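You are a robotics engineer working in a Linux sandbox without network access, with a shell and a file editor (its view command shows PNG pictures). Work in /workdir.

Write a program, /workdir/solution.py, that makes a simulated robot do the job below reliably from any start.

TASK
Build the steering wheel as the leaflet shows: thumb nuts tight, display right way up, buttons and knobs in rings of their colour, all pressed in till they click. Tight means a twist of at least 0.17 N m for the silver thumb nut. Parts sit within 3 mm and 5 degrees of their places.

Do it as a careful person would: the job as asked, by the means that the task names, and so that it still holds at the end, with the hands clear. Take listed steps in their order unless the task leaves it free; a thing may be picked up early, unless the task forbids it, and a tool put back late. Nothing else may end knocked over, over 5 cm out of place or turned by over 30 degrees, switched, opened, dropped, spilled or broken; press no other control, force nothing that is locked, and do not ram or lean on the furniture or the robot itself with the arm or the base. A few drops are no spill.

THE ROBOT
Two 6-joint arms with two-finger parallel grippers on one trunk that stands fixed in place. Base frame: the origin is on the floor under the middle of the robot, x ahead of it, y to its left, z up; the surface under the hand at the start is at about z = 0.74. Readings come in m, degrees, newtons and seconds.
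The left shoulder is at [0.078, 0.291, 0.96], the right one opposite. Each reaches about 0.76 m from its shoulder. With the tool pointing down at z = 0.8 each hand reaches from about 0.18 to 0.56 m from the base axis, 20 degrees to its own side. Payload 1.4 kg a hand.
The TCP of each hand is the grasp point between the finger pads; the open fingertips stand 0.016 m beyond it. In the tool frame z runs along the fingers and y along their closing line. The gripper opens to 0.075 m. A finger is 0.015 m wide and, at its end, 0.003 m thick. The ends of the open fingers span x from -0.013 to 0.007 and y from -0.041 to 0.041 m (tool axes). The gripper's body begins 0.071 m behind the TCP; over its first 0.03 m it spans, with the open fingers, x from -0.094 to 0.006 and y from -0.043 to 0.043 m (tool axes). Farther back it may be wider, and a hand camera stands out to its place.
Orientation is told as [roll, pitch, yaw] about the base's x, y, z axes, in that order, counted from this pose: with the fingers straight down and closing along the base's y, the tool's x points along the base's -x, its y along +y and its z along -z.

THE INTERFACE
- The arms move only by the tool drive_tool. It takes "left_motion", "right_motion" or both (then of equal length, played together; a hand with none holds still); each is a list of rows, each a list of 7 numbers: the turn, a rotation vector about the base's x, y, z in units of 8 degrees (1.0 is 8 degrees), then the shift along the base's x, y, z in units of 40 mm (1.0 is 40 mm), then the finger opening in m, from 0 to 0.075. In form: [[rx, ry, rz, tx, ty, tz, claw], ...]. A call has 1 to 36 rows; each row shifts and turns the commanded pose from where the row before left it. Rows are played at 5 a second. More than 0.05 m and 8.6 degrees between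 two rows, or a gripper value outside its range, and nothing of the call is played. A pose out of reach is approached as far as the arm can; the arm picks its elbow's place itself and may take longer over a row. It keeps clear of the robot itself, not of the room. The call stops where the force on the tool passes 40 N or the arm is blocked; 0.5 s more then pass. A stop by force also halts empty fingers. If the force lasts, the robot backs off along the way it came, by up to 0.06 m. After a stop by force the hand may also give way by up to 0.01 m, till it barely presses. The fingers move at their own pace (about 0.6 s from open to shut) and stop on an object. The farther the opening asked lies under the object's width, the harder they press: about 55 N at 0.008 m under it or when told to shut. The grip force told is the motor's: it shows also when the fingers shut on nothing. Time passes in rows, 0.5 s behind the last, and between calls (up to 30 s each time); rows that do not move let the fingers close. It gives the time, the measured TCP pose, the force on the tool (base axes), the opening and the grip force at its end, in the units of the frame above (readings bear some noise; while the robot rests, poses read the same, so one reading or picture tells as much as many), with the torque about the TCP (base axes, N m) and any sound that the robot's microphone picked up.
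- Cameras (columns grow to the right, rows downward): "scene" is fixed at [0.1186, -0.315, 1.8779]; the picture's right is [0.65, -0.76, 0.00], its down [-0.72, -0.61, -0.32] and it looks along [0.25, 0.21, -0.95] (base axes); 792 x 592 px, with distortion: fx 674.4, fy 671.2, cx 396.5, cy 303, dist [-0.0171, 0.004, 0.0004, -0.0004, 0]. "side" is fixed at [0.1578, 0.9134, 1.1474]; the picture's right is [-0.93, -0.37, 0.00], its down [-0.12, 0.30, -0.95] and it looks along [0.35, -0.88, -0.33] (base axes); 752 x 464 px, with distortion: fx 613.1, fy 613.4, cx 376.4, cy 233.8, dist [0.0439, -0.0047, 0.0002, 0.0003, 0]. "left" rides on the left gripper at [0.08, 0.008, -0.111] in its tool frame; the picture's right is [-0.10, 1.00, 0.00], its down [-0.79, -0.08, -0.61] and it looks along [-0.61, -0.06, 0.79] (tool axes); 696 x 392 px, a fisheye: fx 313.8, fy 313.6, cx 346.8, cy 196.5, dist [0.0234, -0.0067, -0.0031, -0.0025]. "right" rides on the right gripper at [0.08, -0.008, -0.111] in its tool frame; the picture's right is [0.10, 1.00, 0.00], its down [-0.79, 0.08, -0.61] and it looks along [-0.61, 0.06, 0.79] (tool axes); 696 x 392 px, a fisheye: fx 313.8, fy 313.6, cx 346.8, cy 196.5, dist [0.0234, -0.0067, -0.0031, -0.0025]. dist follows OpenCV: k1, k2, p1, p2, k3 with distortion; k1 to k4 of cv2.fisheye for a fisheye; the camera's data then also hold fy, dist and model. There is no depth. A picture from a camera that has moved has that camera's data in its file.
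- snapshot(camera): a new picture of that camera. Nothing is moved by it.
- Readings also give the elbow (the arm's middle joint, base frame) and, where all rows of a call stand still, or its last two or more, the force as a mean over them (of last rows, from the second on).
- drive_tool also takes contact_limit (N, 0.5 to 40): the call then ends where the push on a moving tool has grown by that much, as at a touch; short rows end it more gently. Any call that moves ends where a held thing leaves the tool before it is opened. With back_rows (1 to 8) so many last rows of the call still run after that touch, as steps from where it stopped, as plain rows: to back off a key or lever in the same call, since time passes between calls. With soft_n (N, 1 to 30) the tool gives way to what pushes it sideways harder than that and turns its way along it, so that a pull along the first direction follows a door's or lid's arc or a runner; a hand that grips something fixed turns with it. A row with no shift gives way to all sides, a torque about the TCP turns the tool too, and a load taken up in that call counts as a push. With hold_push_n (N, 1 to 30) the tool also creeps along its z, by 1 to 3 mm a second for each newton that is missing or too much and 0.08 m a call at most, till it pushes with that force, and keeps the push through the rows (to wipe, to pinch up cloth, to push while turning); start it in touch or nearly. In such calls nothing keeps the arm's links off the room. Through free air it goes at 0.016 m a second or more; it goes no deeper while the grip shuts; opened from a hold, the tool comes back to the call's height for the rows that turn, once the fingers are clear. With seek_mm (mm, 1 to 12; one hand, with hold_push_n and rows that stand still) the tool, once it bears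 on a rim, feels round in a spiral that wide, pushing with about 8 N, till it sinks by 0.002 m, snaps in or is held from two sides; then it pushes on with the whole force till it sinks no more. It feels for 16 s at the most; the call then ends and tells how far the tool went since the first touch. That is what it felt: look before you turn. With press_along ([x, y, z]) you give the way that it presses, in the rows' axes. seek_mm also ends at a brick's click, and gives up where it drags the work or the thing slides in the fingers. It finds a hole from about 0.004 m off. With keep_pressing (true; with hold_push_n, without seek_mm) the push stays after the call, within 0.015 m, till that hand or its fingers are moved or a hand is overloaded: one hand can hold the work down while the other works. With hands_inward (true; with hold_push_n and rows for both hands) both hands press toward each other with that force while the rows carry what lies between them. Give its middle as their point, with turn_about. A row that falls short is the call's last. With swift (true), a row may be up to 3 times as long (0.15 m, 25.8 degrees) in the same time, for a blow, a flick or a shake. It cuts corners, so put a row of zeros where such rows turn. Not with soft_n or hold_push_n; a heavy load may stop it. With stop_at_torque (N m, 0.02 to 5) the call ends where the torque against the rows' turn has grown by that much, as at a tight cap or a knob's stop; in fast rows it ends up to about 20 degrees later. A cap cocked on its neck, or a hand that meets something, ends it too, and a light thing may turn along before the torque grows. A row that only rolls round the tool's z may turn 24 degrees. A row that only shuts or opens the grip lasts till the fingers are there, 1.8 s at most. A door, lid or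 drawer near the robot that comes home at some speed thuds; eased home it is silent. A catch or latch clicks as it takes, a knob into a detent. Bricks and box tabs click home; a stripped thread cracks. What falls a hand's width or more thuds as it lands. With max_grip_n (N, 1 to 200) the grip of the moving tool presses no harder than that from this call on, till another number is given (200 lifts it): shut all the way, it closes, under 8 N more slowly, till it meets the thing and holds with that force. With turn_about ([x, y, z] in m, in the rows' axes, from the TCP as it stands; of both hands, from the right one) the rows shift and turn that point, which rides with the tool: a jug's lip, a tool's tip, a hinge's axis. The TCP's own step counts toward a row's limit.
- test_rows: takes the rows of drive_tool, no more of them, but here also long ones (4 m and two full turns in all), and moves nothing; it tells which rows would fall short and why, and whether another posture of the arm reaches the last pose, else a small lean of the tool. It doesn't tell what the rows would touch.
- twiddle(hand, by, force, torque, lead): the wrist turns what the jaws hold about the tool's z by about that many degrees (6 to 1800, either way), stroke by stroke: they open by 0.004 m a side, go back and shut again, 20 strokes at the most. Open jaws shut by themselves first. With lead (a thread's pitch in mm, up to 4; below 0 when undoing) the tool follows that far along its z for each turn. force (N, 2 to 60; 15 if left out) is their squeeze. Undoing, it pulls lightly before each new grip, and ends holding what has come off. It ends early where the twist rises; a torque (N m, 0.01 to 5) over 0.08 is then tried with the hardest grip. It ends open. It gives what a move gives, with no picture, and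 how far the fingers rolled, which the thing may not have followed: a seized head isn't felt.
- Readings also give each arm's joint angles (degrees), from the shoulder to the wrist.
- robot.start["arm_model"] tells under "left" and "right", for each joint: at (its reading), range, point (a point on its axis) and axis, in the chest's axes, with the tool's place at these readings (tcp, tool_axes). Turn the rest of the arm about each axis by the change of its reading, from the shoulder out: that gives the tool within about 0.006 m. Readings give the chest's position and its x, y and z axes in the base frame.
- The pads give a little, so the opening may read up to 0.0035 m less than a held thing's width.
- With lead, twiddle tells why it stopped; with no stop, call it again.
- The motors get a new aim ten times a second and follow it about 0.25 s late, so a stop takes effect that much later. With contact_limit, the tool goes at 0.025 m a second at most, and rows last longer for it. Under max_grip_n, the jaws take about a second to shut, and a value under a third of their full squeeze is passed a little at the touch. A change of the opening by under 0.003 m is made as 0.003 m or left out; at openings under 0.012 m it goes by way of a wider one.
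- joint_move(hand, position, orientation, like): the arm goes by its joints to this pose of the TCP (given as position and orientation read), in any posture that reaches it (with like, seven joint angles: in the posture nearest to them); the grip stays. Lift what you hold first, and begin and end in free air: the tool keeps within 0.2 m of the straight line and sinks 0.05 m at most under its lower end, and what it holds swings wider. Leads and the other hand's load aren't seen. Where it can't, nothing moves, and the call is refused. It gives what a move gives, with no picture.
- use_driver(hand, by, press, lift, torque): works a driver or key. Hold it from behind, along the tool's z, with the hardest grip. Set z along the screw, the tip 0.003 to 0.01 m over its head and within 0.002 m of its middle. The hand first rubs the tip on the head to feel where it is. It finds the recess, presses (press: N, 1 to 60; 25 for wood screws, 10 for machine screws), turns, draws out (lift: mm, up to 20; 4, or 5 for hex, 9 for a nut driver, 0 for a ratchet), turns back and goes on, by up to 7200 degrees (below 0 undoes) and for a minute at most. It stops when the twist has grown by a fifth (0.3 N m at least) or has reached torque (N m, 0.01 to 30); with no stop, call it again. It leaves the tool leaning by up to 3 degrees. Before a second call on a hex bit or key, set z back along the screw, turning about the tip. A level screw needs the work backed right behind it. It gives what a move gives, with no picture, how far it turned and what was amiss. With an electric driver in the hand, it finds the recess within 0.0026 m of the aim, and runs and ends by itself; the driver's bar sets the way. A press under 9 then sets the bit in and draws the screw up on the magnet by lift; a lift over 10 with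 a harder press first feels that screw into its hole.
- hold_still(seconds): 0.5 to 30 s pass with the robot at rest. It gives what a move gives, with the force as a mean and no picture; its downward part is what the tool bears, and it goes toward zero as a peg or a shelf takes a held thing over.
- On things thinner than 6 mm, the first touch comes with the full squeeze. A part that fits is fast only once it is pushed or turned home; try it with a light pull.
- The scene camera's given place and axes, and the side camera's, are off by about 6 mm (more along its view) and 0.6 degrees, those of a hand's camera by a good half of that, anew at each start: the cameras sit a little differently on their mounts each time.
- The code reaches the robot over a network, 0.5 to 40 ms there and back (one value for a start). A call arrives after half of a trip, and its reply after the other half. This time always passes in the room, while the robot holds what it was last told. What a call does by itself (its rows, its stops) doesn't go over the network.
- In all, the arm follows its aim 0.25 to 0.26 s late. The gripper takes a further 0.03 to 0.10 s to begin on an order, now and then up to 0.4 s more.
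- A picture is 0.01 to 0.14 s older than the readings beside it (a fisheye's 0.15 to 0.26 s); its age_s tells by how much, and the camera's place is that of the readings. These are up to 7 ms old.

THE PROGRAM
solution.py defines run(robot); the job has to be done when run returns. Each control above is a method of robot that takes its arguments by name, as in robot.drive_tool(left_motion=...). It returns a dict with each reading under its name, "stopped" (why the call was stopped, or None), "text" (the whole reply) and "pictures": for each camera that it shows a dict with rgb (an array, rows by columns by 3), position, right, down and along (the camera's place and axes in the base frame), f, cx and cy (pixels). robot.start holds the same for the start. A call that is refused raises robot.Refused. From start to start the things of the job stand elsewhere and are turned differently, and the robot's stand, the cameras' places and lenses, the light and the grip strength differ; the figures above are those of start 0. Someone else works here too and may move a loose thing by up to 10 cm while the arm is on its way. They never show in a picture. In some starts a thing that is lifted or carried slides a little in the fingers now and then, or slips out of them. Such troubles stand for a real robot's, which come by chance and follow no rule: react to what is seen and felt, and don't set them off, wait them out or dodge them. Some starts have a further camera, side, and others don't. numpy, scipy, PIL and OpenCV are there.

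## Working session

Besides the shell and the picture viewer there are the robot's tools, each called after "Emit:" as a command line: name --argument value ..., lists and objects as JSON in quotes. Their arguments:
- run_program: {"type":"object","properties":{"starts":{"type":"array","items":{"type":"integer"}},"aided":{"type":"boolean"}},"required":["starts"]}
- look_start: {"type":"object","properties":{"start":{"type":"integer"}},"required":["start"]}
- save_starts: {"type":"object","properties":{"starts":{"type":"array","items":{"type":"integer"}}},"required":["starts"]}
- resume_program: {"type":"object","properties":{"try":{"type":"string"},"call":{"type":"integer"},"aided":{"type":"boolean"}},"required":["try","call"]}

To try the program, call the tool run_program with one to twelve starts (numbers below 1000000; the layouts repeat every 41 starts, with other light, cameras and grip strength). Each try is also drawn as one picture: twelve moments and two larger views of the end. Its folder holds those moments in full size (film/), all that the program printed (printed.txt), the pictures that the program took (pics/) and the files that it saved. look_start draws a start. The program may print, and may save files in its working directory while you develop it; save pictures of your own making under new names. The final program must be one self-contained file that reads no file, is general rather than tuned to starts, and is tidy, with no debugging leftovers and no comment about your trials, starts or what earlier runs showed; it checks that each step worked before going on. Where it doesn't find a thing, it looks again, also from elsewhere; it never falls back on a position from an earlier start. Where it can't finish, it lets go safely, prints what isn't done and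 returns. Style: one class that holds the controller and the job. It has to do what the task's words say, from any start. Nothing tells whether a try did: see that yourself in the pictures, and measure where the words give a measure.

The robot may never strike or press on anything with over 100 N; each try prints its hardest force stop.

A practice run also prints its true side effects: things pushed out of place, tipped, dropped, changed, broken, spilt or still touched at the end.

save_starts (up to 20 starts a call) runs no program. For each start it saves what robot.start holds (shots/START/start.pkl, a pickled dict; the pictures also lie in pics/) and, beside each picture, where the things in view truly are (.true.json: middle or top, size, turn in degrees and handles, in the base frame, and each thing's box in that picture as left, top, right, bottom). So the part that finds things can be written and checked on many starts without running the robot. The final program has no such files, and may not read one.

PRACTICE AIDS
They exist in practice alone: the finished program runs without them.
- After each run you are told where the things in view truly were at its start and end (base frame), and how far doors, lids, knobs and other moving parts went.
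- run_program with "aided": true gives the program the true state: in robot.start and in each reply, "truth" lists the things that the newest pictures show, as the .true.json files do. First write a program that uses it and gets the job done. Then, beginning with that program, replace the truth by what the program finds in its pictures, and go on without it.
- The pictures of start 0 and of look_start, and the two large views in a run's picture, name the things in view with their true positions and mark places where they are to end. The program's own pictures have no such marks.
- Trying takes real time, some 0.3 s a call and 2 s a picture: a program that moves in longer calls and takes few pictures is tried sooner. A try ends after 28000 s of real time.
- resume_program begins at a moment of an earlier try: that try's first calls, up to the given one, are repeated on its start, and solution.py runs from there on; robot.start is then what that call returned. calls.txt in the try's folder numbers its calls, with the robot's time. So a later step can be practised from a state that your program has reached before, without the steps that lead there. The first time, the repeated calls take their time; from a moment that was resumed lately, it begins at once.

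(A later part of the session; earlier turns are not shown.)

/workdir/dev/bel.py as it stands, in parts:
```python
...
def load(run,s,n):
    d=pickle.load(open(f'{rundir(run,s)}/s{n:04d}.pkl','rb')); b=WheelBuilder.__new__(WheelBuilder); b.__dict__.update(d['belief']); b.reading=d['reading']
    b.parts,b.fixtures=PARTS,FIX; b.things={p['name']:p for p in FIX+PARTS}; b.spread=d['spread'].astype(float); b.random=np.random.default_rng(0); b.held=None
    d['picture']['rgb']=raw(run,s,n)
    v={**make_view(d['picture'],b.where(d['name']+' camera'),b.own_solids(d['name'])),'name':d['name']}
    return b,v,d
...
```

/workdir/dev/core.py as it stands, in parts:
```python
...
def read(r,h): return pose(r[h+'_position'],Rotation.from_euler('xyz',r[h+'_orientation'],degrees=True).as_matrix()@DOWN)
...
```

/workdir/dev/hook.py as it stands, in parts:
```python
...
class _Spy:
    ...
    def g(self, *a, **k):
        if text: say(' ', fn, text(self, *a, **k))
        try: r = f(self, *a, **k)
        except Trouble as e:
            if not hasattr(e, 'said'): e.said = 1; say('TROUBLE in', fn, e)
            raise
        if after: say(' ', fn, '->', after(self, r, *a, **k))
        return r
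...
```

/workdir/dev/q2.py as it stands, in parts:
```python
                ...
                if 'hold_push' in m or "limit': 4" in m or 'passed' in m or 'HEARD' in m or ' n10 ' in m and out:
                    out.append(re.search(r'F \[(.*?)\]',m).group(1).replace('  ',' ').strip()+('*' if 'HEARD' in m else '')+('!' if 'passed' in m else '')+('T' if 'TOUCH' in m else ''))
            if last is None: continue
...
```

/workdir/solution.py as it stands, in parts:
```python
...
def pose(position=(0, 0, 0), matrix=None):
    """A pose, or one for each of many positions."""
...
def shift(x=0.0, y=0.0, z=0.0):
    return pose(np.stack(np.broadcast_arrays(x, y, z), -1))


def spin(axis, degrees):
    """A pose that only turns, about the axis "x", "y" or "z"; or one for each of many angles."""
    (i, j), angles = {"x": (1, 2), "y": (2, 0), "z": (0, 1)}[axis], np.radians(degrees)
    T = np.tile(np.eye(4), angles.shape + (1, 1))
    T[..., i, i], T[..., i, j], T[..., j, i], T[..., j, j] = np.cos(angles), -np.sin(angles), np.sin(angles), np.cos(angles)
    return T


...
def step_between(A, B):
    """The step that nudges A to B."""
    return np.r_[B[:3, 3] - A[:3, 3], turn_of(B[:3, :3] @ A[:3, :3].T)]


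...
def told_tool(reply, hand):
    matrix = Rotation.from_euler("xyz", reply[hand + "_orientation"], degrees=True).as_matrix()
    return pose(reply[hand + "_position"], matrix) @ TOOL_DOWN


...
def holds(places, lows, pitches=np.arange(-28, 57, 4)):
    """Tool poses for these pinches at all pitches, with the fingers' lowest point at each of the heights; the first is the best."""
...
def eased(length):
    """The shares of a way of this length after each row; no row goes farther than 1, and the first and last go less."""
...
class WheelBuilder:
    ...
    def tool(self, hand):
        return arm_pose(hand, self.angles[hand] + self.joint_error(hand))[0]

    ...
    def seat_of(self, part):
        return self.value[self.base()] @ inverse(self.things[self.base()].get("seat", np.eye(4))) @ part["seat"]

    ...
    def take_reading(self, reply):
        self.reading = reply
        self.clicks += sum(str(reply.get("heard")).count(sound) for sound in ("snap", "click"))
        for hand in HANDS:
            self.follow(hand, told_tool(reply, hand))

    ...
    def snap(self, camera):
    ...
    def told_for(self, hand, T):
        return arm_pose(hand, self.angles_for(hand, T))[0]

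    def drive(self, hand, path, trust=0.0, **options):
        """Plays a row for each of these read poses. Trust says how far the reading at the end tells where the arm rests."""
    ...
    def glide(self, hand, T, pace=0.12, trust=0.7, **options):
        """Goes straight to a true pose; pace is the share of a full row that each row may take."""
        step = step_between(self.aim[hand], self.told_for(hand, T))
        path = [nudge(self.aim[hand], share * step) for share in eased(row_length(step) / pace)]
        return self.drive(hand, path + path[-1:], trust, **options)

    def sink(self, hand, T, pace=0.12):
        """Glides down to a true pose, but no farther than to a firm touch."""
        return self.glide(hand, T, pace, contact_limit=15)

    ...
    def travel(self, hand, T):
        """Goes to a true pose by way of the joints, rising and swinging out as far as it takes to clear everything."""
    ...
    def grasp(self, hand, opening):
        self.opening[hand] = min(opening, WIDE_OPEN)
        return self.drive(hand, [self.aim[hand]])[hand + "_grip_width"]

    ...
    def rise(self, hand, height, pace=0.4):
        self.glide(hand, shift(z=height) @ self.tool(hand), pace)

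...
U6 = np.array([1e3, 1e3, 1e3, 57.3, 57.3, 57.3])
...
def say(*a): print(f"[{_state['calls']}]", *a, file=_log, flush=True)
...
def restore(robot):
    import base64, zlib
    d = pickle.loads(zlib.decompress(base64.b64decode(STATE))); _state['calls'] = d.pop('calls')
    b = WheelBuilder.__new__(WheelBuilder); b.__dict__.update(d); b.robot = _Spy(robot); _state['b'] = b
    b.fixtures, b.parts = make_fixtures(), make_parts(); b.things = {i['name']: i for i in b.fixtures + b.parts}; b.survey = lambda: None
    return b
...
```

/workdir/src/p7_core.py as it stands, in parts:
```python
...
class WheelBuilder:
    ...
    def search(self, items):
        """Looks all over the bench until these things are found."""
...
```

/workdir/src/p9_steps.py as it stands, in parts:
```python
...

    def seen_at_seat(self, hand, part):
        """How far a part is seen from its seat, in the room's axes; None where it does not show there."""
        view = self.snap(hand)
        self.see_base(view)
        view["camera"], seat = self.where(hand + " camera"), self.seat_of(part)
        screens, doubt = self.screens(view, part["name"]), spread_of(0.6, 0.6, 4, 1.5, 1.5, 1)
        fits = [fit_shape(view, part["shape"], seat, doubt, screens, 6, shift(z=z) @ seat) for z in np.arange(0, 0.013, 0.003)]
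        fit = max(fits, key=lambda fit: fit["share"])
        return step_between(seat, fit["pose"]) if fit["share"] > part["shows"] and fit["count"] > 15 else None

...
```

```bash
cd /workdir && cat > dev/nt.py <<'EOF'
"""nt.py RUN [starts]: summary of every tighten"""
import sys,glob,re
run=sys.argv[1]
for f in sorted(glob.glob(f'/workdir/runs/*{run}_start*/log.txt')):
    s=f.split('start')[1].split('/')[0]
    if sys.argv[2:] and s not in sys.argv[2:]: continue
    L=open(f).read().split('\n'); i=0
    for i,l in enumerate(L):
        if 'plan_strokes ->' in l:
            out=[]; n=0
            for m in L[i+1:]:
                if '====' in m or 'seen_at_seat' in m: break
                if ' d ' in m and ('swift' in m or 'stop_at' in m):
                    tz=float(re.search(r'tz (\S+)',m)[1]); w=float(re.search(r' w(\S+)',m)[1]); g=int(re.search(r' g(\d+)',m)[1])
                    F=[float(x) for x in re.search(r'F \[(.*?)\]',m)[1].split()]; F=sum(x*x for x in F)**.5
                    st='stop_at' in m
                    n+=st
                    tag=('S' if st else 'o' if w>30 else 't')+('!' if 'torque' in m.split(' g')[-1] or 'twist' in m.split(' g')[-1] else '')+('L' if 'left the' in m or 'no longer' in m else '')
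                    out.append(f"{tag}{tz:.2f}"+(f"/w{w:.0f}g{g}" if w<30 else '')+(f"/F{F:.0f}" if F>9 else ''))
            print(s,l.split()[0],l.split('->')[1].replace('np.float64',''),'n',n,' '.join(out[-8:]))
EOF
python dev/nt.py 023
```

```text
43 [276]  ('right', 'pitch 46', 27, 45) n 26 S0.07/w20g21 o-0.02 S0.30/w20g26 o-0.04 S-0.02/w21g28 o0.04 t0.09/w21g51 t0.42/w20g47
43 [377]  ('left', 'pitch 46', -27, 50) n 27 S-0.02/w20g8 o0.02 t0.01/w16g0 t0.04/w16g0 t0.02/w16g0 t0.05/w16g0 o-0.07 S0.04/w18g0
43 [490]  ('left', 'pitch 46', -31, 55) n 23 o0.00 S0.25/w21g18 o0.00 S-0.01/w21g23 o-0.04 S0.11/w22g30 o-0.03 t0.56/w20g45
43 [552]  ('left', 'pitch 46', -27, 50) n 13 o-0.04 S0.31/w20g20 o-0.03 S0.00/w21g23 o-0.03 t-0.08/w21g49 t0.26/w20g46 t0.48/w20g47
44 [202]  ('right', 'pitch 2', 16, 90) n 15 S0.08/w21g25 o-0.04 S0.35/w21g27 o-0.02 SL-0.05/w19g0 o-0.02 t0.15/w20g47 t0.45/w20g46
44 [275]  ('right', 'pitch 2', 23, 90) n 14 S0.01/w21g24 o0.01 S0.00/w21g19 o0.00 S0.05/w21g25 o-0.06 t0.06/w21g47 t0.35/w20g43
44 [349]  ('right', 'pitch 2', 21, 90) n 15 o-0.02 S0.05/w21g24 o-0.01 S0.10/w21g20 o-0.01 S-0.04/w21g25 o0.02 t0.48/w20g50
50 [205]  ('right', 'pitch 22', 20, 75) n 17 o-0.05 S0.03/w20g18 o0.01 S0.21/w20g23 o-0.04 S-0.23/w20g25 o0.01 t0.53/w22g60
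50 [286]  ('right', 'pitch 34', 26, 70) n 18 o-0.03 S0.03/w20g22 o-0.03 S0.03/w20g23 o-0.01 S0.03/w21g30 o-0.02 SL0.03/w17g0
50 [363]  ('right', 'pitch 10', 25, 90) n 15 o-0.02 S0.07/w21g23 o0.00 S0.03/w21g23 o-0.03 S0.09/w22g33 o-0.04 SL-0.01/w18g0
50 [411]  ('right', 'pitch 34', 26, 70) n 2 o0.02 o0.03 o0.00 o0.00 o-0.06 S0.03/w21g33 o0.00 SL-0.01/w10g1
50 [430]  ('right', 'pitch 10', 25, 90) n 1 o0.00 o0.00 o0.04 o0.02 o-0.03 S-0.15/w22g37 o0.02 t0.58/w21g59
50 [451]  ('right', 'pitch 34', 26, 70) n 1 o0.01 o0.04 o0.01 o0.05 o-0.05 SL0.02/w19g0 o-0.03 t0.37/w20g56
65 [245]  ('right', 'pitch 6', 23, 90) n 15 o0.00 S0.05/w21g22 o-0.03 S0.26/w22g35 o-0.03 S0.31/w22g27 o-0.03 t0.51/w20g49
65 [325]  ('right', 'pitch 10', 29, 90) n 14 o0.00 S0.08/w21g28 o0.00 S0.02/w21g22 o0.02 S-0.07/w21g26 o0.01 t0.45/w20g56
65 [398]  ('right', 'pitch 2', 28, 90) n 14 o-0.05 S0.03/w21g22 o0.02 S0.04/w21g26 o-0.04 S-0.20/w21g28 o0.00 t0.58/w22g57
67 [218]  ('left', 'pitch 46', -28, 50) n 25 S0.07/w20g24 o-0.02 S0.10/w20g23 o0.00 S-0.14/w20g24 o-0.03 t-0.21/w21g53 t0.37/w20g51
67 [314]  ('left', 'pitch 46', -23, 60) n 22 S0.06/w20g23 o-0.35/F27 t-0.10/w14g0/F23 t-0.10/w14g0/F21 t-0.10/w14g0/F21 t-0.07/w14g0/F17 o-0.18/F16 S-0.01/w17g0
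67 [410]  ('left', 'pitch 38', -27, 60) n 20 S0.08/w21g15 o-0.02 S0.03/w22g29 o0.00 S-0.12/w21g23 o-0.05 t-0.10/w20g53 t0.38/w20g50
67 [467]  ('left', 'pitch 42', -23, 55) n 7 o-0.01 S0.01/w21g24 o-0.01 S0.03/w21g24 o-0.02 S-0.02/w21g24 o0.05 t0.60/w21g58
67 [1200]  ('left', 'pitch 42', -23, 55) n 24 S0.16/w22g24 o-0.27/F21 t-0.05/w15g0/F21 t-0.09/w15g0/F18 t-0.03/w15g0/F19 t-0.03/w16g0/F14 o-0.03 S0.02/w18g0
67 [1269]  ('left', 'pitch 42', -23, 55) n 1 o-0.05 o0.04 o0.03 o0.01 o0.03 o-0.03 SL0.04/w16g0
68 [216]  ('left', 'pitch 30', -32, 75) n 17 S0.05/w21g18 o-0.01 S0.05/w20g21 o-0.03 S-0.17/w20g26 o-0.03 t0.31/w20g48 t0.45/w20g48
68 [295]  ('left', 'pitch 14', -27, 85) n 15 S0.06/w21g25 o-0.04 S0.05/w22g30 o0.03 S-0.02/w21g24 o-0.01 t0.02/w20g46 t0.43/w20g45
68 [370]  ('left', 'pitch 6', -29, 90) n 15 o-0.03 S0.04/w21g24 o-0.02 S0.35/w22g31 o-0.04 S0.31/w22g30 o-0.05 t0.53/w20g50
80 [247]  ('right', 'pitch 46', 24, 55) n 22 o-0.02 S0.08/w21g20 o-0.04 S0.12/w21g20 o-0.01 S-0.22/w21g25 o-0.02 t0.39/w20g52
80 [381]  ('right', 'pitch 42', 28, 60) n 21 o-0.03 S0.07/w22g32 o0.00 S0.28/w21g21 o-0.02 S0.00/w21g22 o-0.03 t0.47/w21g48
80 [473]  ('left', 'pitch 46', -30, 45) n 28 S0.02/w20g21 o-0.37/F24 t-0.11/w14g0/F29 t-0.11/w14g0/F23 t0.10/w15g2/F23 t0.06/w15g3/F17 o-0.13/F18 S0.00/w17g0
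80 [549]  ('left', 'pitch 46', -30, 45) n 28 S0.04/w22g32 o-0.34/F23 t-0.11/w14g0/F28 t-0.11/w14g0/F24 t-0.08/w14g1/F19 t0.02/w15g4/F15 o-0.14/F19 S-0.03/w18g0
81 [249]  ('right', 'pitch 42', 21, 60) n 21 o-0.02 S0.06/w22g32 o-0.01 S0.24/w21g19 o-0.01 S0.30/w20g20 o-0.02 t0.49/w22g54
81 [357]  ('right', 'pitch 42', 26, 50) n 25 o-0.05 S0.05/w21g22 o0.00 S0.04/w20g26 o-0.04 S0.24/w22g34 o-0.01 t0.54/w20g53
81 [452]  ('right', 'pitch 38', 25, 65) n 19 o0.00 S0.04/w20g19 o0.00 S0.05/w21g30 o-0.03 S-0.11/w21g21 o-0.05 t0.47/w22g54
```

```bash
cd /workdir && (dev/L 023 80 465 474; dev/L 023 80 546 550; dev/L 023 80 626 631; echo; dev/L 023 67 376 379;  dev/L 023 67 466 490;  dev/L 023 67 1195 1201; dev/L 023 67 1265 1269; echo; dev/L 023 43 375 378;  dev/L 023 43 453 457) | grep "seen_at\|TROU\|height_over\|plan_str"; dev/L 023 67 440 463 200 | tail -12
```

```text
[468] seen_at_seat -> (None, '| true [598 -19 816] y108 t180 bel-true [-3.5 14.8 0.7] y-89 t0')
[473] seen_at_seat -> (([-0. , 0.1, -2.3, 0. , 0.5, -0.]), '| true [598 -19 816] y108 t180 bel-true [-3.6 14.9 0.7] y-89 t0')
[473] plan_strokes -> ('left', 'pitch 46', -30, 45)
[548] seen_at_seat -> (([0. , 0. , -2.2, -0.4, -1.6, -0.]), '| true [597 -19 816] y66 t180 bel-true [-2.6 15. 0.7] y-89 t0')
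[548] TROUBLE in tighten the thumb nut 2 is not tight
[549] plan_strokes -> ('left', 'pitch 46', -30, 45)
[629] seen_at_seat -> (([-0.1, -0.1, -2.8, 0.1, 0.6, 0.]), '| true [597 -19 816] y-159 t180 bel-true [-2.7 15. 0.7] y-89 t0')
[629] TROUBLE in tighten the thumb nut 2 is not tight
[378] seen_at_seat -> (([-0.1, -0.1, 0.8, -0.3, 0.3, -0.1]), '| true [597 82 817] y28 t0 bel-true [-5.9 -7. -0.9] y-90 t0')
[378] TROUBLE in tighten the thumb nut 2 is not tight
[467] seen_at_seat -> (([0.2, 0.2, -0.1, 0.1, 0.5, 0.]), '| true [561 55 816] y-135 t0 bel-true [-5.8 -7. 0.2] y-90 t0')
[467] plan_strokes -> ('left', 'pitch 42', -23, 55)
[1200] seen_at_seat -> (([0.2, 0.1, 0.1, -0. , 0.2, -0.]), '| true [597 82 816] y-158 t0 bel-true [-5.4 -7.1 0.6] y-90 t0')
[1200] plan_strokes -> ('left', 'pitch 42', -23, 55)
[1268] seen_at_seat -> (([0.1, -0.1, 0.3, -0.7, -0. , 0.]), '| true [597 82 816] y-164 t0 bel-true [-5.4 -7.1 0.6] y-90 t0')
[1268] TROUBLE in tighten the thumb nut 2 is not tight
[1269] plan_strokes -> ('left', 'pitch 42', -23, 55)
[377] seen_at_seat -> (([0. , 0.3, 6.4, -0.1, -0.2, -0.]), '| true [597 32 822] y-173 t0 bel-true [0.8 -0.4 -5.5] y-90 t0')
[377] plan_strokes -> ('left', 'pitch 46', -27, 50)
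[456] seen_at_seat -> (([-0. , -0. , 0.5, -0.7, -0. , 0.]), '| true [597 32 817] y-68 t0 bel-true [1. -0.7 -0.5] y-90 t0')
[456] TROUBLE in tighten the thumb nut 2 is not tight
[452] d l n21 t1115 [550 45 831 33 38 0] e49 {'swift': True} F [-3.1 2.7 0.4] tz -0.03 w35.8 g0 
[453] d l n21 t1120 [556 54 830 -85 38 0] e53 {'swift': True, 'stop_at_torque': 0.3} F [-3. -0.4 1.5] tz 0.06 w21.8 g28 
[454] d l n21 t1124 [550 46 831 33 38 0] e49 {'swift': True} F [-3.2 2.2 -0.1] tz -0.02 w35.8 g0 
[455] d l n21 t1129 [555 55 830 -85 38 0] e53 {'swift': True, 'stop_at_torque': 0.3} F [-2.8 -0.8 -0.7] tz 0.02 w21.4 g28 
[456] d l n21 t1134 [551 46 829 33 38 0] e50 {'swift': True} F [-2.5 3.6 -0.5] tz -0.04 w35.5 g0 
[457] d l n21 t1139 [556 54 829 -85 38 0] e53 {'swift': True, 'stop_at_torque': 0.3} F [-2.4 -1.1 -1.6] tz 0.08 w20.8 g15 
[458] d l n21 t1143 [551 44 830 33 38 0] e49 {'swift': True} F [-0.4 -0.4 -0.1] tz -0.02 w35.8 g0 
[459] d l n21 t1148 [555 54 829 -85 38 1] e54 {'swift': True, 'stop_at_torque': 0.3} F [-3.3 -0.8 -2.3] tz 0.03 w21.8 g29 
[460] d l n21 t1153 [550 44 830 33 38 0] e49 {'swift': True} F [-2.9 2.1 0.] tz 0.0 w35.8 g0 
[461] d l n21 t1158 [553 52 830 -70 39 0] e68 {'swift': True, 'stop_at_torque': 0.3} F [2.3 1.3 2.9] tz -0.12 w20.8 g23 row 19: the torque grew by the amount asked 
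[462] d l n13 t1161 [551 49 831 -6 38 0] e79 {'swift': True} F [-2.9 1.3 0.5] tz -0.05 w35.8 g0 
[463] d l n7 t1163 [554 50 832 -15 38 0] e80 {'swift': True} F [2. -0.3 3.5] tz -0.1 w20.5 g53 
```

```bash
cd /workdir && ls runs/*023_start67/c0[23]*.pkl; cat build.py; mkdir -p dev/probe; cat > dev/probe/mk67.py <<'EOF'
import pickle,glob,sys
d=glob.glob('/workdir/runs/*023_start67')[0]
c=sorted(f for f in glob.glob(d+'/c0*.pkl') if int(f[-8:-4])<=314)[-1]
C=pickle.load(open(c,'rb')); S=pickle.load(open(d+'/s0318.pkl','rb'))
C.update(S['belief']); C['spread']=S['spread'].astype(float); C['calls']=367
C['parked']={'right'}
pickle.dump(C,open('/workdir/dev/probe/c0367.pkl','wb')); print(c, C['seated'], C['parked'])
EOF
ls runs/*023_start67/s031*.pkl; python dev/probe/mk67.py
cat > dev/probe/swing.py <<'EOF'
def run(robot):
    b = restore(robot); hand = 'left'; part = b.things['thumb nut 2']
    b.take_reading(robot.start)
    hold = holds([((0, 0), 0, 22, 0)], [4], [46])["poses"][0]
    def at(a, z=0.0): return shift(z=z) @ pose(b.seat_of(part)[:3, 3]) @ spin("z", a) @ hold
    b.aim[hand] = told_tool(robot.start, hand); b.aim['right'] = told_tool(robot.start, 'right')
    rate = 14 * min(1.0, 0.1 / (0.06 + 0.22 * np.linalg.norm(hold[:2, 2])))
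    def swing(start, end, opening, wait, pace=rate, trust=0.0, z=0.0, **o):
        b.opening[hand] = opening
        shares = np.r_[np.zeros(wait), eased(abs(end - start) / pace), [1.0] * (trust > 0)]
        b.drive(hand, [b.told_for(hand, at(start + s * (end - start), z)) for s in shares], trust, **o)
        say('   off', step_between(at(end, z), b.tool(hand)) * U6)
    def reset(a, z=0.0):
        b.grasp(hand, 0.036); b.rise(hand, 0.03); b.travel(hand, at(a, 0.04))
        if z == 0: b.sink(hand, at(a, 0.012)); b.sink(hand, at(a))
        else: b.glide(hand, at(a, z))
    say('A as it was'); swing(-81, -3, 0.036, 1, trust=0.4, swift=True); b.snap(hand)
    say('B free air'); reset(-83, 0.04); swing(-83, -3, 0.036, 1, trust=0.4, z=0.04, swift=True)
    say('C open before'); reset(-83); swing(-83, -3, 0.036, 1, trust=0.4, swift=True); b.snap(hand)
    say('D not swift'); reset(-83); swing(-83, -3, 0.036, 1, trust=0.4); b.snap(hand)
    for end in (-60, -40, -22):
        say('E to', end); reset(-83); swing(-83, end, 0.036, 1, trust=0.4, swift=True)
    say('F slow'); reset(-83); swing(-83, -3, 0.036, 1, 4, trust=0.4); b.snap(hand)
    say('G torque stop'); reset(-83); swing(-83, 37, 0.036, 1, trust=0.4, swift=True, stop_at_torque=0.15); b.snap(hand)
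    say('H torque stop back'); reset(37); swing(37, -83, 0.036, 1, trust=0.4, swift=True, stop_at_torque=0.15); b.snap(hand)
    b.rise(hand, 0.04)
EOF
python build.py dev/probe/swing.py @dev/probe/c0367.pkl && tail -3 solution.py | cut -c1-100; ls -d runs/*023_start67
```

```text
runs/023_start67/c0285.pkl
runs/023_start67/c0379.pkl
import sys,glob,base64,zlib
"""build.py [dev script ... @state.pkl]: joins the sources; with a script, adds the practice hooks and that script"""
s=''.join(open(f).read() for f in sorted(glob.glob('/workdir/src/p*.py')))
for f in sys.argv[1:]:
    if f==sys.argv[1]: s+='\n\n'+open('/workdir/dev/hook.py').read()
    if f.startswith('@'): s+='\n\nSTATE = '+repr(base64.b64encode(zlib.compress(open(f[1:],'rb').read())))+'\n'
    elif '=' in f: s+='\n'+f+'\n'
    elif f!='-': s+='\n\n'+open(f).read()
open('/workdir/solution.py','w').write(s)
runs/023_start67/s0314.pkl
runs/023_start67/s0316.pkl
runs/023_start67/s0318.pkl
/workdir/runs/023_start67/c0285.pkl ['paddle bar', 'spacer', 'wheel plate', 'clamp plate', 'thumb nut 1', 'thumb nut 2'] {'right'}


STATE = b'eJzsfAdY1Fj3fixYsWFZ22rsHQGVpjKxoqLYXTuhDIIiIMVeInbFjr3F3iuuXSfYRdfea+xi7738Z97D8O3u9y2/QT
runs/023_start67
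```

```bash
cd /workdir && dev/M 023 80 467 472 547 628 crop=200,60,500,330 cols=4 w=350
```

```text
[ WARN:0@0.007] global loadsave.cpp:275 findDecoder imread_('/workdir/runs/023_start80/o0467.jpg'): can't open/read file: check file path/integrity
Traceback (most recent call last):
  File "/workdir/dev/M", line 12, in <module>
    if 'crop' in o: x0,y0,x1,y1=[2*int(v) for v in o['crop'].split(',')]; im=im[y0:y1,x0:x1]
                                                                             ~~^^^^^^^^^^^^^
TypeError: 'NoneType' object is not subscriptable
```

```bash
cd /workdir && dev/M 023 80 468 473 548 629 cols=2 w=696
```

```text
(no output)
```

View /workdir/v/a.png

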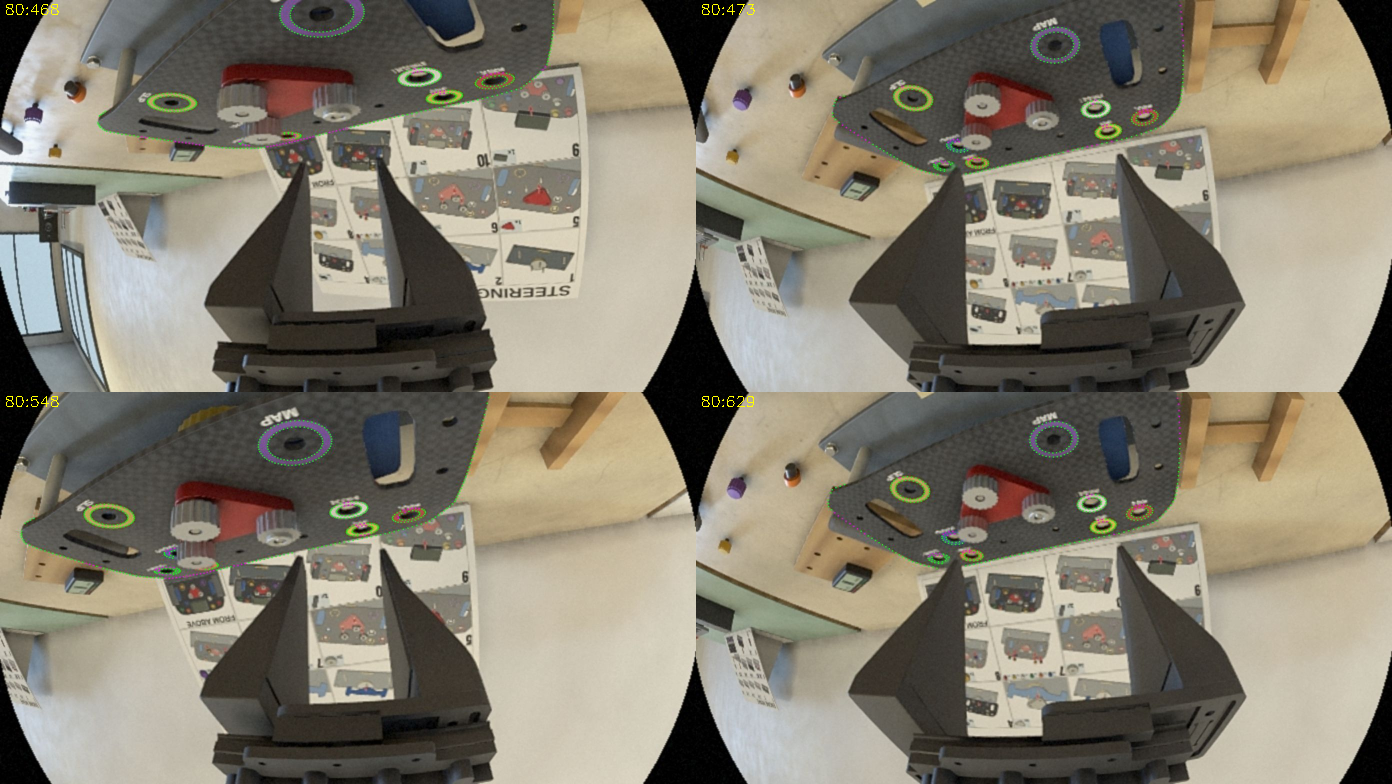

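```bash
cd /workdir && dev/M 023 80 468 473 548 629 crop=160,40,400,170 cols=2 w=600 raw=1
```

```text
(no output)
```

View /workdir/v/a.png

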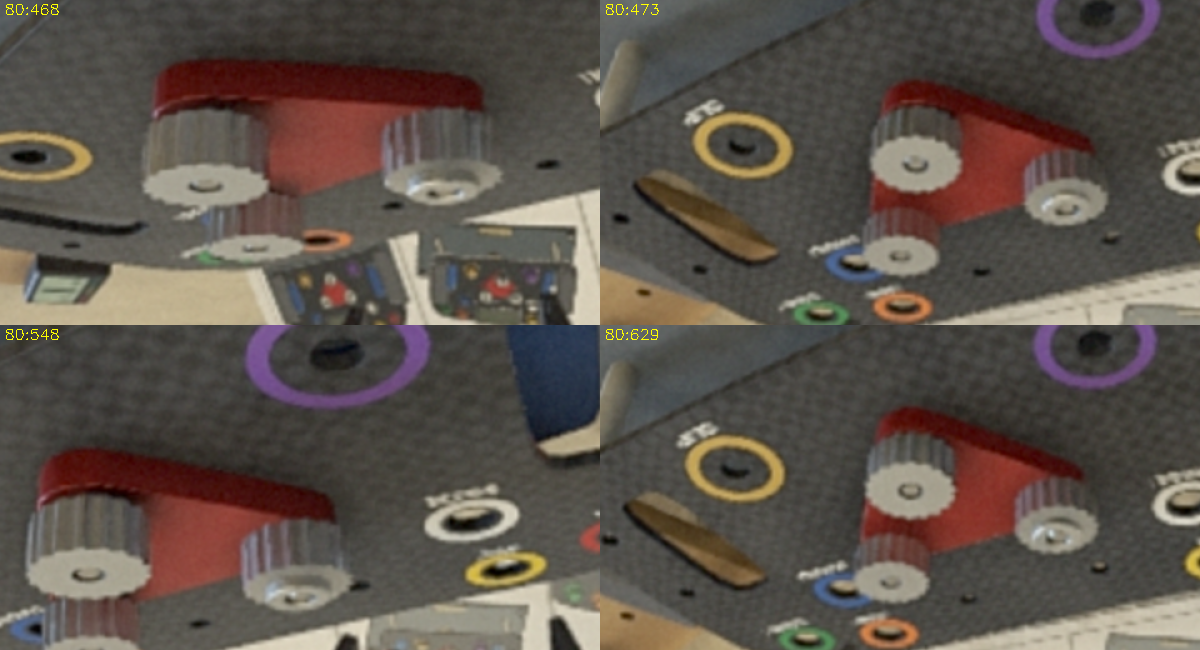

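```bash
cd /workdir && dev/L 023 80 335 352 170 | grep -v " d [lr] n[0-9]* .*contact_limit\| see . wheel" | tail -22; echo ....; dev/L 023 80 440 468 170 | grep -v " d [lr] n\| see . wheel" | head -30
```

```text
[335] see r thumb nut 2 ok 0.71/0.75 n84 [0.2 -0. 0.1 -1.2 0.9 -0.1] sd [1.2 0.8 0.5 0.7 0.7 1.5] | true [601 -9 826] y-173 t2 bel-true [-4.8 14.5 -1.] y32 t3
[335] look_at_work -> (([4. , 9.7, 10.1]), 'tilt 3.3')
[335] height_over_seat -> 9.2
[336] d r n6 t713 [588 4 837 32 39 0] e56 {'hold_push_n': 2} F [-0.6 -1.9 3.9] tz 0.03 w20.2 g55 
[336] release 
[337] d r n1 t714 [581 3 832 32 38 0] e56 F [0.2 -0.7 1.2] tz -0.02 w31.4 g1 
[338] d r n6 t715 [570 0 859 32 35 1] e52 F [0. 0. -0.9] tz -0.01 w31.2 g0 
[340] seen_at_seat -> (None, '| true [615 19 808] y108 t180 bel-true [-20.4 -24.6 8.3] y-89 t0')
[341] d r n6 t718 [553 -40 884 43 29 0] e52 F [3. 2. 0.2] tz 0.0 w74.9 g0 
[345] seen_at_seat -> (None, '| true [615 19 808] y108 t180 bel-true [-20.4 -24.6 8.3] y-89 t0')
[346] d r n12 t724 [528 14 879 -15 39 1] e52 F [-1.8 -3.3 -0.7] tz 0.0 w74.9 g0 
[350] seen_at_seat -> (None, '| true [615 19 808] y108 t180 bel-true [-20.4 -24.6 8.3] y-89 t0')
[350] TROUBLE in confirm the thumb nut 2 does not sit at its seat
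[350] recover 
[351] d r n6 t729 [529 11 917 -16 39 1] e43 F [2.4 2.3 -0.1] tz 0.05 w74.9 g0 
[351] ==== thumb nut 3 t729
[351] plan -> right cost 0.11 tool [467 -35 759 26 28 0] rel pitch 28 w22.0 seat
[352] d r n18 t734 [463 -47 833 77 9 0] e59 F [-0.3 0.1 0.9] tz -0.01 w74.9 g0 
....
[443] spot l thumb nut 2 0.56 p0.61 e0.84 r0 [608 33 802 2 0] | true [615 19 808] y108 t180 bel-true [-6.8 14.1 0.3] y2 t0
[446] see l thumb nut 2 ok 0.77/0.77 n71 [2.9 0.8 -1.6 -0.1 0.1 -1.5] sd [1. 0.6 0.6 0.2 0.2 6.8] | true [615 19 808] y108 t180 bel-true [-4.4 15.1 -0.5] y1 t0
[446] plan -> left cost 0.26 tool [606 37 820 -29 40 0] rel pitch 40 w22.0 seat
[448] see l thumb nut 2 ok 0.80/0.80 n108 [0.1 -1.6 0.3 -0. -0.2 0.6] sd [3. 3.6 4.4 0.4 0.6 5.7] | true [615 19 808] y108 t180 bel-true [-4.4 15.1 -0.5] y1 t0
[450] see l thumb nut 2 ok 0.78/0.79 n117 [0.2 -0.8 -0.9 -0.1 -0.1 0.5] sd [1.9 1.9 2.8 0.4 0.4 4.1] | true [615 19 808] y108 t180 bel-true [-4.4 15.1 -0.5] y2 t0
[455] see l thumb nut 2 ok 0.78/0.82 n93 [0.7 -0.1 1.6 3.8 5.4 -0.1] sd [1.4 1.1 1.5 1.9 2.7 1.5] | true [616 18 834] y108 t180 bel-true [-2.7 14.4 3.4] y-28 t7
[455] plan_load -> sqTrue w21.8 seat
[457] see l thumb nut 2 ok 0.57/0.64 n92 [0. -0.2 -0. 0.6 0.4 -0.] sd [1.3 0.9 0.4 0.8 0.9 1.5] | true [591 -18 862] y107 t175 bel-true [-1.2 13.7 4.2] y-29 t2
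[457] look_at_work -> (([-6.8, 0. , 45.3]), 'tilt 2.2')
[459] see l thumb nut 2 ok 0.58/0.65 n92 [0.2 -0.5 0.1 -0.4 0.9 0.1] sd [1.3 0.9 0.4 0.6 0.8 1.5] | true [595 -20 855] y108 t173 bel-true [-2.5 15.1 -1.1] y-29 t1
[459] look_at_work -> (([-0.7, -2.1, 39.]), 'tilt 0.9')
[461] see l thumb nut 2 ok 0.59/0.74 n93 [0.3 -0. -0.1 0.4 0.1 -0.1] sd [1.3 0.8 0.3 0.6 0.7 1.5] | true [594 -19 842] y108 t172 bel-true [-1. 13.9 -0.6] y-29 t0
[461] look_at_work -> (([-1.4, -1.5, 25.1]), 'tilt 0.4')
[464] see l thumb nut 2 ok 0.63/0.69 n92 [-0.2 0.2 -1.1 0.1 0.2 -0.] sd [1.3 0.8 0.3 0.6 0.7 1.5] | true [596 -18 822] y108 t171 bel-true [-1.4 13.1 -1.4] y-28 t0
[464] look_at_work -> (([0.9, -0.2, 5.]), 'tilt 0.1')
[464] height_over_seat -> 4.5
[465] release 
[468] seen_at_seat -> (None, '| true [598 -19 816] y108 t180 bel-true [-3.5 14.8 0.7] y-89 t0')
```

```bash
cd /workdir && grep -h "orange button" runs/*023_start80/log.txt | grep "spot" | head -3 | cut -c1-170; dev/L 023 80 833 856 190 | grep -v " see . wheel" | grep -v " d [lr] n.*contact_limit"; echo ....; grep -h "blue button" runs/*023_start50/log.txt | grep "spot" | head -2 | cut -c1-170; dev/L 023 50 578 593 190 | grep -v " see . wheel"| grep -v " d [lr] n.*contact_limit"
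```

```text
[3]    spot s orange button 0.84 p0.85 e0.98 r1 [ 508 -243  749  -42   73] | true [ 506 -239  749] y133 t90 bel-true [ 2.1 -4.1 -0.3] y-42 t73
[797]    spot r orange button 0.75 p0.85 e0.76 r1 [ 511 -223  749  -56   73] | true [ 506 -239  749] y133 t90 bel-true [ 5.  15.5 -0.3] y-56 t73
[818]    spot r orange button 0.77 p0.84 e0.83 r1 [ 401 -269  749  -17   73] | true [ 398 -279  749] y-98 t90 bel-true [ 3.5  9.9 -0.3] y-17 t73
[833] d r n8 t1967 [407 -269 775 0 0 1] e100 {'hold_push_n': 1.5} F [-0.4 -0.1 0.6] tz -0.03 w17.0 g54 
[833] release 
[834] d r n1 t1968 [408 -270 775 0 1 1] e100 F [-0.5 0. 0.3] tz 0.01 w28.0 g0 
[835] d r n6 t1970 [408 -270 811 0 1 1] e98 F [-0.2 -0.6 -1.4] tz -0.01 w28.0 g0 
[835] ==== orange button t1970
[835] plan -> right cost 0.34 tool [412 -270 760 0 -15 0] rel pitch 58 w18.0 seat
[836] d r n11 t1973 [396 -281 824 49 10 0] e112 F [2. 0. 0.3] tz -0.02 w74.9 g0 
[837] spot r orange button 0.63 p0.69 e0.81 r0 [421 -270 749 -132 90] | true [416 -283 752] y-30 t180 bel-true [4.4 12.5 -3.] y-132 t90
[838] d r n16 t1977 [409 -265 825 -40 11 0] e108 F [-1.6 -1.1 -0.3] tz 0.07 w74.9 g0 
[839] spot r orange button 0.50 p0.50 e0.97 r3 [418 -274 753 -164 180] | true [416 -283 752] y-30 t180 bel-true [2.3 9.1 0.6] y-164 t180
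[839] see r purple knob ok 1.00 n80 [-2.1 -1.2 -1.1 -0. 0.3 2.2] sd [3.1 3.2 2.1 0.4 0.5 8.2] | true [467 -313 751] y126 t0 bel-true [6.1 10.9 0.] y55 t0
[839] plan -> right cost 2.02 tool [421 -273 757 0 0 0] rel pitch 180 w17.8 ROUGH -16 -0
[840] d r n10 t1980 [420 -274 805 0 0 -1] e94 F [-1. -0.1 0.6] tz -0.01 w30.4 g0 
[841] see r orange button ok 0.89 n128 [-1. -0.5 0.2 -0. 0.2 2.5] sd [3.2 2.5 2.4 0.4 0.6 5.3] | true [416 -283 752] y-30 t180 bel-true [4.5 9.7 0.6] y-161 t180
[843] see r orange button ok 0.95 n146 [-1. 1.2 0.9 -0.1 0.1 1.4] sd [1.8 1.4 1.9 0.4 0.4 3.8] | true [416 -283 752] y-30 t180 bel-true [4.5 9.9 0.7] y-160 t180
[846] d r n1 t1986 [419 -273 756 4 0 0] e96 F [-0.4 -0.3 1.1] tz 0.01 w16.6 g55 
[847] d r n6 t1988 [421 -273 787 4 0 0] e94 F [0.5 -0.6 -1.2] tz -0.02 w16.6 g55 
[848] see r orange button ok 0.84/0.84 n112 [-0.3 -0.3 -0.3 -0. -0.2 0.] sd [1.5 1. 1.5 1.5 3. 1.5] | true [417 -283 782] y-30 t180 bel-true [4.4 9.8 1.1] y-176 t180
[848] TROUBLE in plan_load the orange button is held askew
[848] recover 
[849] d r n6 t1992 [421 -273 826 4 0 0] e91 F [1.3 -0.3 -1.1] tz -0.01 w16.6 g55 
[849] TROUBLE in plan_load the orange button is held askew
[849] lay_down 
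[850] d r n6 t1995 [420 -273 791 20 0 0] e95 F [-0.1 0.3 0.8] tz -0.02 w16.6 g55 
[851] see r orange button ok 0.94 n112 [-0.2 -0. 0.2 -0.1 0.2 -0.1] sd [0.8 0.4 1.2 0.8 1.1 1.4] | true [416 -283 787] y-14 t180 bel-true [4.1 9.9 0.9] y-160 t180
[853] d r n8 t2000 [420 -273 765 20 0 0] e96 {'hold_push_n': 1.5} F [-0.2 -0.1 0.7] tz -0.01 w16.6 g55 
[853] release 
[854] d r n1 t2001 [420 -273 765 21 0 0] e96 F [-1.1 -0.3 0.8] tz 0.01 w27.7 g0 
[855] d r n6 t2002 [420 -272 800 21 0 0] e94 F [1. -0.3 -1.] tz 0.0 w27.7 g0 
[855] ==== red button t2002
[855] plan -> left cost 0.40 tool [324 -46 760 42 -15 0] rel pitch 58 w18.0 seat
[856] d r n17 t2006 [170 -561 970 -69 8 0] e101 F [1.9 -1.5 1.2] tz 0.03 w27.7 g0 
....
[3]    spot s blue button 0.83 p0.87 e0.91 r0 [ 288 -126  749  103   90] | true [ 287 -130  749] y101 t90 bel-true [1.  3.2 0. ] y103 t90
[539]    spot r blue button 0.83 p0.84 e0.98 r0 [ 274 -142  749  -85   90] | true [ 275 -173  749] y1 t90 bel-true [-1.  30.1 -0. ] y-85 t90
[578] d l n6 t1240 [422 270 807 1 3 0] e98 F [-0.1 -0.6 0.2] tz 0.0 w27.7 g0 
[578] ==== blue button t1240
[578] plan -> left cost 0.46 tool [430 270 760 0 -15 0] rel pitch 58 w18.0 seat
[579] d l n9 t1242 [414 263 819 39 10 0] e107 F [1.6 -0.7 0.5] tz -0.04 w74.6 g0 
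[580] spot l blue button 0.69 p0.76 e0.82 r0 [443 273 749 -154 90] | true [445 269 753] y52 t174 bel-true [-2.7 3.6 -4.] y-154 t90
[581] d l n16 t1247 [431 278 820 -49 10 0] e103 F [-2.1 0.6 0.2] tz 0.03 w74.6 g0 
[582] spot l blue button 0.55 p0.61 e0.83 r3 [437 271 753 158 180] | true [445 269 753] y52 t174 bel-true [-7.7 2.2 -0.4] y158 t180
[582] plan -> left cost 2.02 tool [437 271 757 0 0 0] rel pitch 180 w17.7 ROUGH 22 0
[583] d l n11 t1250 [437 270 804 -1 0 0] e88 F [0.2 -0.5 0.3] tz -0.01 w30.4 g0 
[584] see l blue button ok 0.70/0.70 n125 [-0. 0.6 0.1 0. 0. -1.9] sd [3.9 3.3 2.6 0.5 0.7 5.2] | true [445 269 753] y52 t174 bel-true [-7.7 2.6 -0.4] y156 t180
[586] see l blue button ok 0.75/0.76 n141 [-0.4 -0.2 1. -0.1 -0. 0.2] sd [2. 1.2 2.2 0.4 0.6 3.9] | true [445 269 753] y52 t174 bel-true [-8. 2.7 -0.4] y156 t180
[589] d l n1 t1257 [437 272 757 -2 0 0] e91 F [-0.4 -0.4 2.] tz 0.02 w16.8 g60 
[590] d l n6 t1259 [438 272 788 -2 0 0] e89 F [0.2 0. -1.5] tz -0.04 w16.8 g60 
[591] see l blue button ok 0.63/0.53 n108 [-0.6 0.1 -0.5 0.2 -0.4 0.] sd [1.5 1. 1.5 1.5 3. 1.5] | true [447 270 781] y52 t180 bel-true [-10.1 2.1 1.2] y-2 t180
[591] TROUBLE in plan_load the blue button is held askew
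[591] recover 
[592] d l n6 t1263 [438 272 825 -2 0 0] e86 F [0.8 0.1 -0.5] tz -0.02 w16.8 g60 
[592] TROUBLE in plan_load the blue button is held askew
[592] lay_down 
[593] d l n4 t1267 [437 272 793 -2 0 0] e89 F [-1.1 0.4 1.8] tz -0.02 w16.8 g60 
```

```bash
cd /workdir && dev/L 023 80 795 833 175 | grep -v " see . wheel" | grep -v " d [lr] n.*contact_limit" | grep -v "see r [pgt]" | cut -c1-60,95-175; echo ....;  dev/L 023 50 538 577 190 | grep -v " see . wheel"| grep "plan\|see . blue\|hold_push" | sed 's/sd \[[^]]*\]//'
```

```text
[795] d l n29 t1902 [168 564 967 71 7 0] e101 F [0.4 0.8 0.2
[796] d r n21 t1907 [504 -242 827 53 9 0] e74 F [-2.9 0.7 -0
[797] spot r orange button 0.75 p0.85 e0.76 r1 [511 -223 7493 t90 bel-true [5. 15.5 -0.3] y-56 t73
[798] d r n17 t1911 [504 -219 827 -35 10 0] e73 F [0.2 0. 0.
[799] see r orange button ok 0.69/0.70 n118 [0.3 -0.3 -0.3 9 2.7] | true [506 -239 749] y133 t90 bel-true [5.1 15.4 -0.4] y-19 t82
[799] plan -> right cost 1.40 tool [514 -227 757 -49 -4 0] r
[800] d r n6 t1916 [517 -227 802 -48 -3 0] e56 F [-3.1 0.2 -
[801] see r orange button ok 0.77/0.78 n130 [-0.2 -2. -1.3 2 1.4] | true [506 -239 749] y133 t90 bel-true [5.2 15.3 -0.5] y-8 t89
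[804] see r orange button ok 0.89 n147 [-0.6 -1.5 0.8 0.9 1.] | true [506 -239 749] y133 t90 bel-true [5.2 15.2 -0.4] y104 t91
[807] d r n1 t1925 [514 -228 758 -46 -13 0] e39 F [-1.6 0. 2
[808] d r n6 t1926 [515 -227 787 -46 -13 0] e36 F [0.9 -0.9 
[810] see r orange button ok 0.98 n116 [-0.9 0.9 0.6 -0.9 -0.5] | true [505 -240 777] y-136 t90 bel-true [5.5 16.7 1.6] y-102 t90
[810] plan_load -> sqTrue w17.0 place [400 -270 749 0 73] to
[810] lay_down 
[811] d r n10 t1932 [401 -268 790 0 3 1] e104 F [1.7 0.3 -0.
[812] see r orange button ok 0.85/0.86 n117 [-0.1 -0.1 0.1 -.4 0.8] | true [392 -280 780] y-168 t74 bel-true [4.3 9.8 -0.6] y1 t74
[814] d r n8 t1936 [405 -270 770 0 4 1] e106 {'hold_push_n':.0 g55 
[814] release 
[815] d r n1 t1937 [405 -269 770 0 4 1] e106 F [-0. -0.1 0.6
[816] d r n6 t1939 [405 -269 806 0 4 1] e104 F [1. 0.6 -0.9]
[816] ==== orange button t1939
[816] plan -> right cost 0.34 tool [412 -270 760 0 -15 0] re
[817] d r n10 t1942 [396 -281 823 50 9 0] e112 F [1.4 -0.4 -
[818] spot r orange button 0.77 p0.84 e0.83 r1 [401 -269 7498 t90 bel-true [3.5 9.9 -0.3] y-17 t73
[819] d r n16 t1946 [399 -261 825 -39 10 0] e111 F [-1.4 0.3
[820] see r orange button ok 0.66/0.67 n117 [-0.2 -2. -0.9 12.4 2.7] | true [398 -279 749] y-98 t90 bel-true [4.3 8.9 -0.4] y56 t81
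[820] plan -> right cost 1.10 tool [415 -272 758 -8 -19 0] r
[821] d r n10 t1951 [417 -272 803 -8 -18 -1] e69 F [-3. 1. -
[822] see r orange button ok 0.82/0.84 n137 [-1.9 -0.6 -0.9 .9 1.4] | true [398 -279 749] y-98 t90 bel-true [3.6 8.7 -0.4] y57 t81
[824] see r orange button ok 0.81/0.81 n152 [0.8 0.2 0.8 3. .9] | true [398 -279 749] y-98 t90 bel-true [3.5 8.7 -0.3] y57 t80
[827] d r n1 t1958 [413 -272 758 -8 -18 0] e73 F [-0.5 0.1 0
[828] d r n6 t1959 [414 -272 789 -8 -18 0] e72 F [0.3 1.1 -0
[829] see r orange button ok 0.87 n138 [0.6 0.2 -2.4 1.5 10. | true [398 -280 779] y-115 t90 bel-true [5.2 9.1 -2.7] y55 t90
[829] plan_load -> sqTrue w17.0 place [400 -270 749 0 73] to
[829] lay_down 
[830] d r n6 t1963 [407 -268 795 0 -1 0] e97 F [2.1 0.1 -0.2
[831] see r orange button ok 0.93 n120 [0.4 0. -0.5 -0.2 1.2| true [393 -278 784] y-176 t74 bel-true [6.5 9.7 -4.7] y1 t75
[833] d r n8 t1967 [407 -269 775 0 0 1] e100 {'hold_push_n':17.0 g54 
[833] release 
....
[543] plan -> right cost 1.61 tool [267 -177 758 90 0 0] rel pitch 90 w18.0 relay
[545] see r blue button ok 0.92 n116 [-0.8 1.6 -0.1 -0.3 0.5 0.3]  | true [275 -173 749] y1 t90 bel-true [-7.7 0.1 0.] y-118 t90
[547] see r blue button ok 0.94 n122 [-1.3 -0.8 -0.6 -0.3 -0.2 -0.1]  | true [275 -173 749] y1 t90 bel-true [-7.7 0.1 0.] y-77 t89
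[552] see r blue button ok 1.01 n93 [-0. -0.6 0. -0.8 -0.2 0.3]  | true [274 -173 781] y1 t90 bel-true [-7.6 0.7 0.6] y-94 t89
[552] plan_load -> sqTrue w16.8 place [328 126 749 -20 73] tool [329 126 757 160 -16 0]
[554] see r blue button ok 0.98 n93 [0. -0. 0.1 0.1 0. -0.1]  | true [334 126 776] y73 t74 bel-true [-8.1 2.5 3.8] y-19 t74
[556] d r n8 t1191 [329 127 762 160 -16 0] e61 {'hold_push_n': 1.5} F [-0.5 -0.6 0.8] tz -0.02 w16.8 g60 
[558] plan -> left cost 0.46 tool [340 122 760 -20 -15 0] rel pitch 58 w18.0 seat
[563] see l blue button ok 0.81/0.81 n117 [-0.4 -0.7 -2.5 2.3 1.8 -0.4]  | true [339 120 749] y69 t90 bel-true [-8.1 0.6 -0.1] y126 t92
[563] plan -> left cost 1.47 tool [336 118 756 -22 -14 0] rel pitch 78 w18.0 relay
[565] see l blue button ok 0.88 n124 [-1.7 3.3 -2.8 2. 0.9 0.5]  | true [339 120 749] y69 t90 bel-true [-8.7 0.7 -0.1] y119 t93
[567] see l blue button ok 0.85/0.86 n139 [0.7 -0.6 0.1 0.5 0.1 0.1]  | true [339 120 749] y69 t90 bel-true [-8.6 0.6 -0.1] y117 t94
[572] see l blue button ok 0.83/0.83 n107 [-0.7 0. 0.1 -0.3 -0.7 -0.3]  | true [341 120 772] y70 t89 bel-true [-9.8 -0.8 2.5] y164 t92
[572] plan_load -> sqTrue w16.8 place [418 270 749 0 73] tool [420 270 761 0 4 0]
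[574] see l blue button ok 0.79/0.80 n107 [-0.1 0. 0.1 0.1 -0.7 -0.]  | true [424 269 782] y104 t71 bel-true [-6.1 1.4 -1.5] y1 t73
[576] d l n8 t1237 [421 270 771 1 3 0] e100 {'hold_push_n': 1.5} F [-0.8 0.1 0.8] tz 0.01 w16.8 g60 
```

```bash
cd /workdir && python - <<'EOF'
import glob,json,collections,re,pickle
C=collections.Counter()
for f in glob.glob('shots/*/pics/*scene*.true.json'):
    J=json.load(open(f)); J=J if isinstance(J,list) else J.get('things',J)
    for t in J:
        if 'button' in t['name'] or 'knob' in t['name'] or 'nut' in t['name']: C[t['name'].split()[-1], t.get('tilt')]+=1
print(sorted(C.items(),key=str))
C=collections.Counter()
for f in glob.glob('runs/*02[13]_start*/s[0-9][0-9][0-9]0.pkl'):
    for t in pickle.load(open(f,'rb'))['truth'] or []:
        if ('button' in t['name'] or 'knob' in t['name']) and t['centre'][2]<.756: C[t['name'].split()[-1], t['tilt']]+=1
print(sorted(C.items(),key=str))
for f in sorted(glob.glob('runs/*023_start*/log.txt')):
    L=open(f).read().split('\n'); out=[]
    for i,l in enumerate(L):
        if 'lay_down' in l and 'place' in L[i-1]:
            z=int(re.search(r'tool \[\s*\S+\s+\S+\s+(\S+)',L[i-1])[1]); D=[m for m in L[i:i+9] if ' d ' in m]
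            k=[j for j,m in enumerate(D) if 'hold_push' in m]
            if k:
                g=lambda m:int(re.search(r't\d+ \[\s*\S+\s+\S+\s+(\S+)',m)[1])-z
                F=lambda m:re.search(r'F \[(.*?)\]',m)[1].split()[2]
                out.append(f"{g(D[k[0]-1])}>{g(D[k[0]])}({F(D[k[0]])})")
    print(f.split('start')[1][:2],' '.join(out))
EOF
```

```text
[(('button', 0), 46), (('button', 73), 46), (('button', 90), 190), (('knob', 0), 94), (('nut', 0), 141)]
[(('button', 130), 1), (('button', 174), 1), (('button', 176), 4), (('button', 180), 30), (('button', 73), 376), (('button', 74), 1), (('button', 90), 1367), (('knob', 0), 883), (('knob', 90), 1)]
41 
42 15>11(0.4)
43 15>2(1.) 14>3(0.6) 14>9(-0.3) 16>10(0.9) 14>4(1.) 12>7(0.9) 14>11(0.6) 13>4(2.1)
44 14>3(0.7) 14>3(0.7) 13>4(0.7) 13>10(0.9) 12>8(0.7)
49 
50 14>9(0.8) 14>5(0.8) 14>10(0.8) 15>11(0.8)
54 14>4(0.6)
65 14>9(0.3) 12>8(0.6) 14>8(0.7)
67 17>4(2.3) 15>10(0.7) 13>9(0.6) 14>8(1.) 15>10(0.8) 16>11(0.6) 15>12(0.5) 15>11(0.6) 14>2(0.5) 15>1(0.9)
68 13>10(0.3) 13>3(0.7) 13>4(0.6) 14>4(0.1) 13>8(0.2) 15>9(0.3) 19>16(0.2)
80 13>2(0.1) 13>9(0.9) 13>5(0.7) 15>11(0.4) 16>11(0.6) 15>7(0.2) 22>22(3.3)
81 13>2(0.8) 17>12(-0.2) 14>6(0.8) 14>10(0.8) 14>7(0.9) 11>7(0.6) 15>4(0.3)
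```

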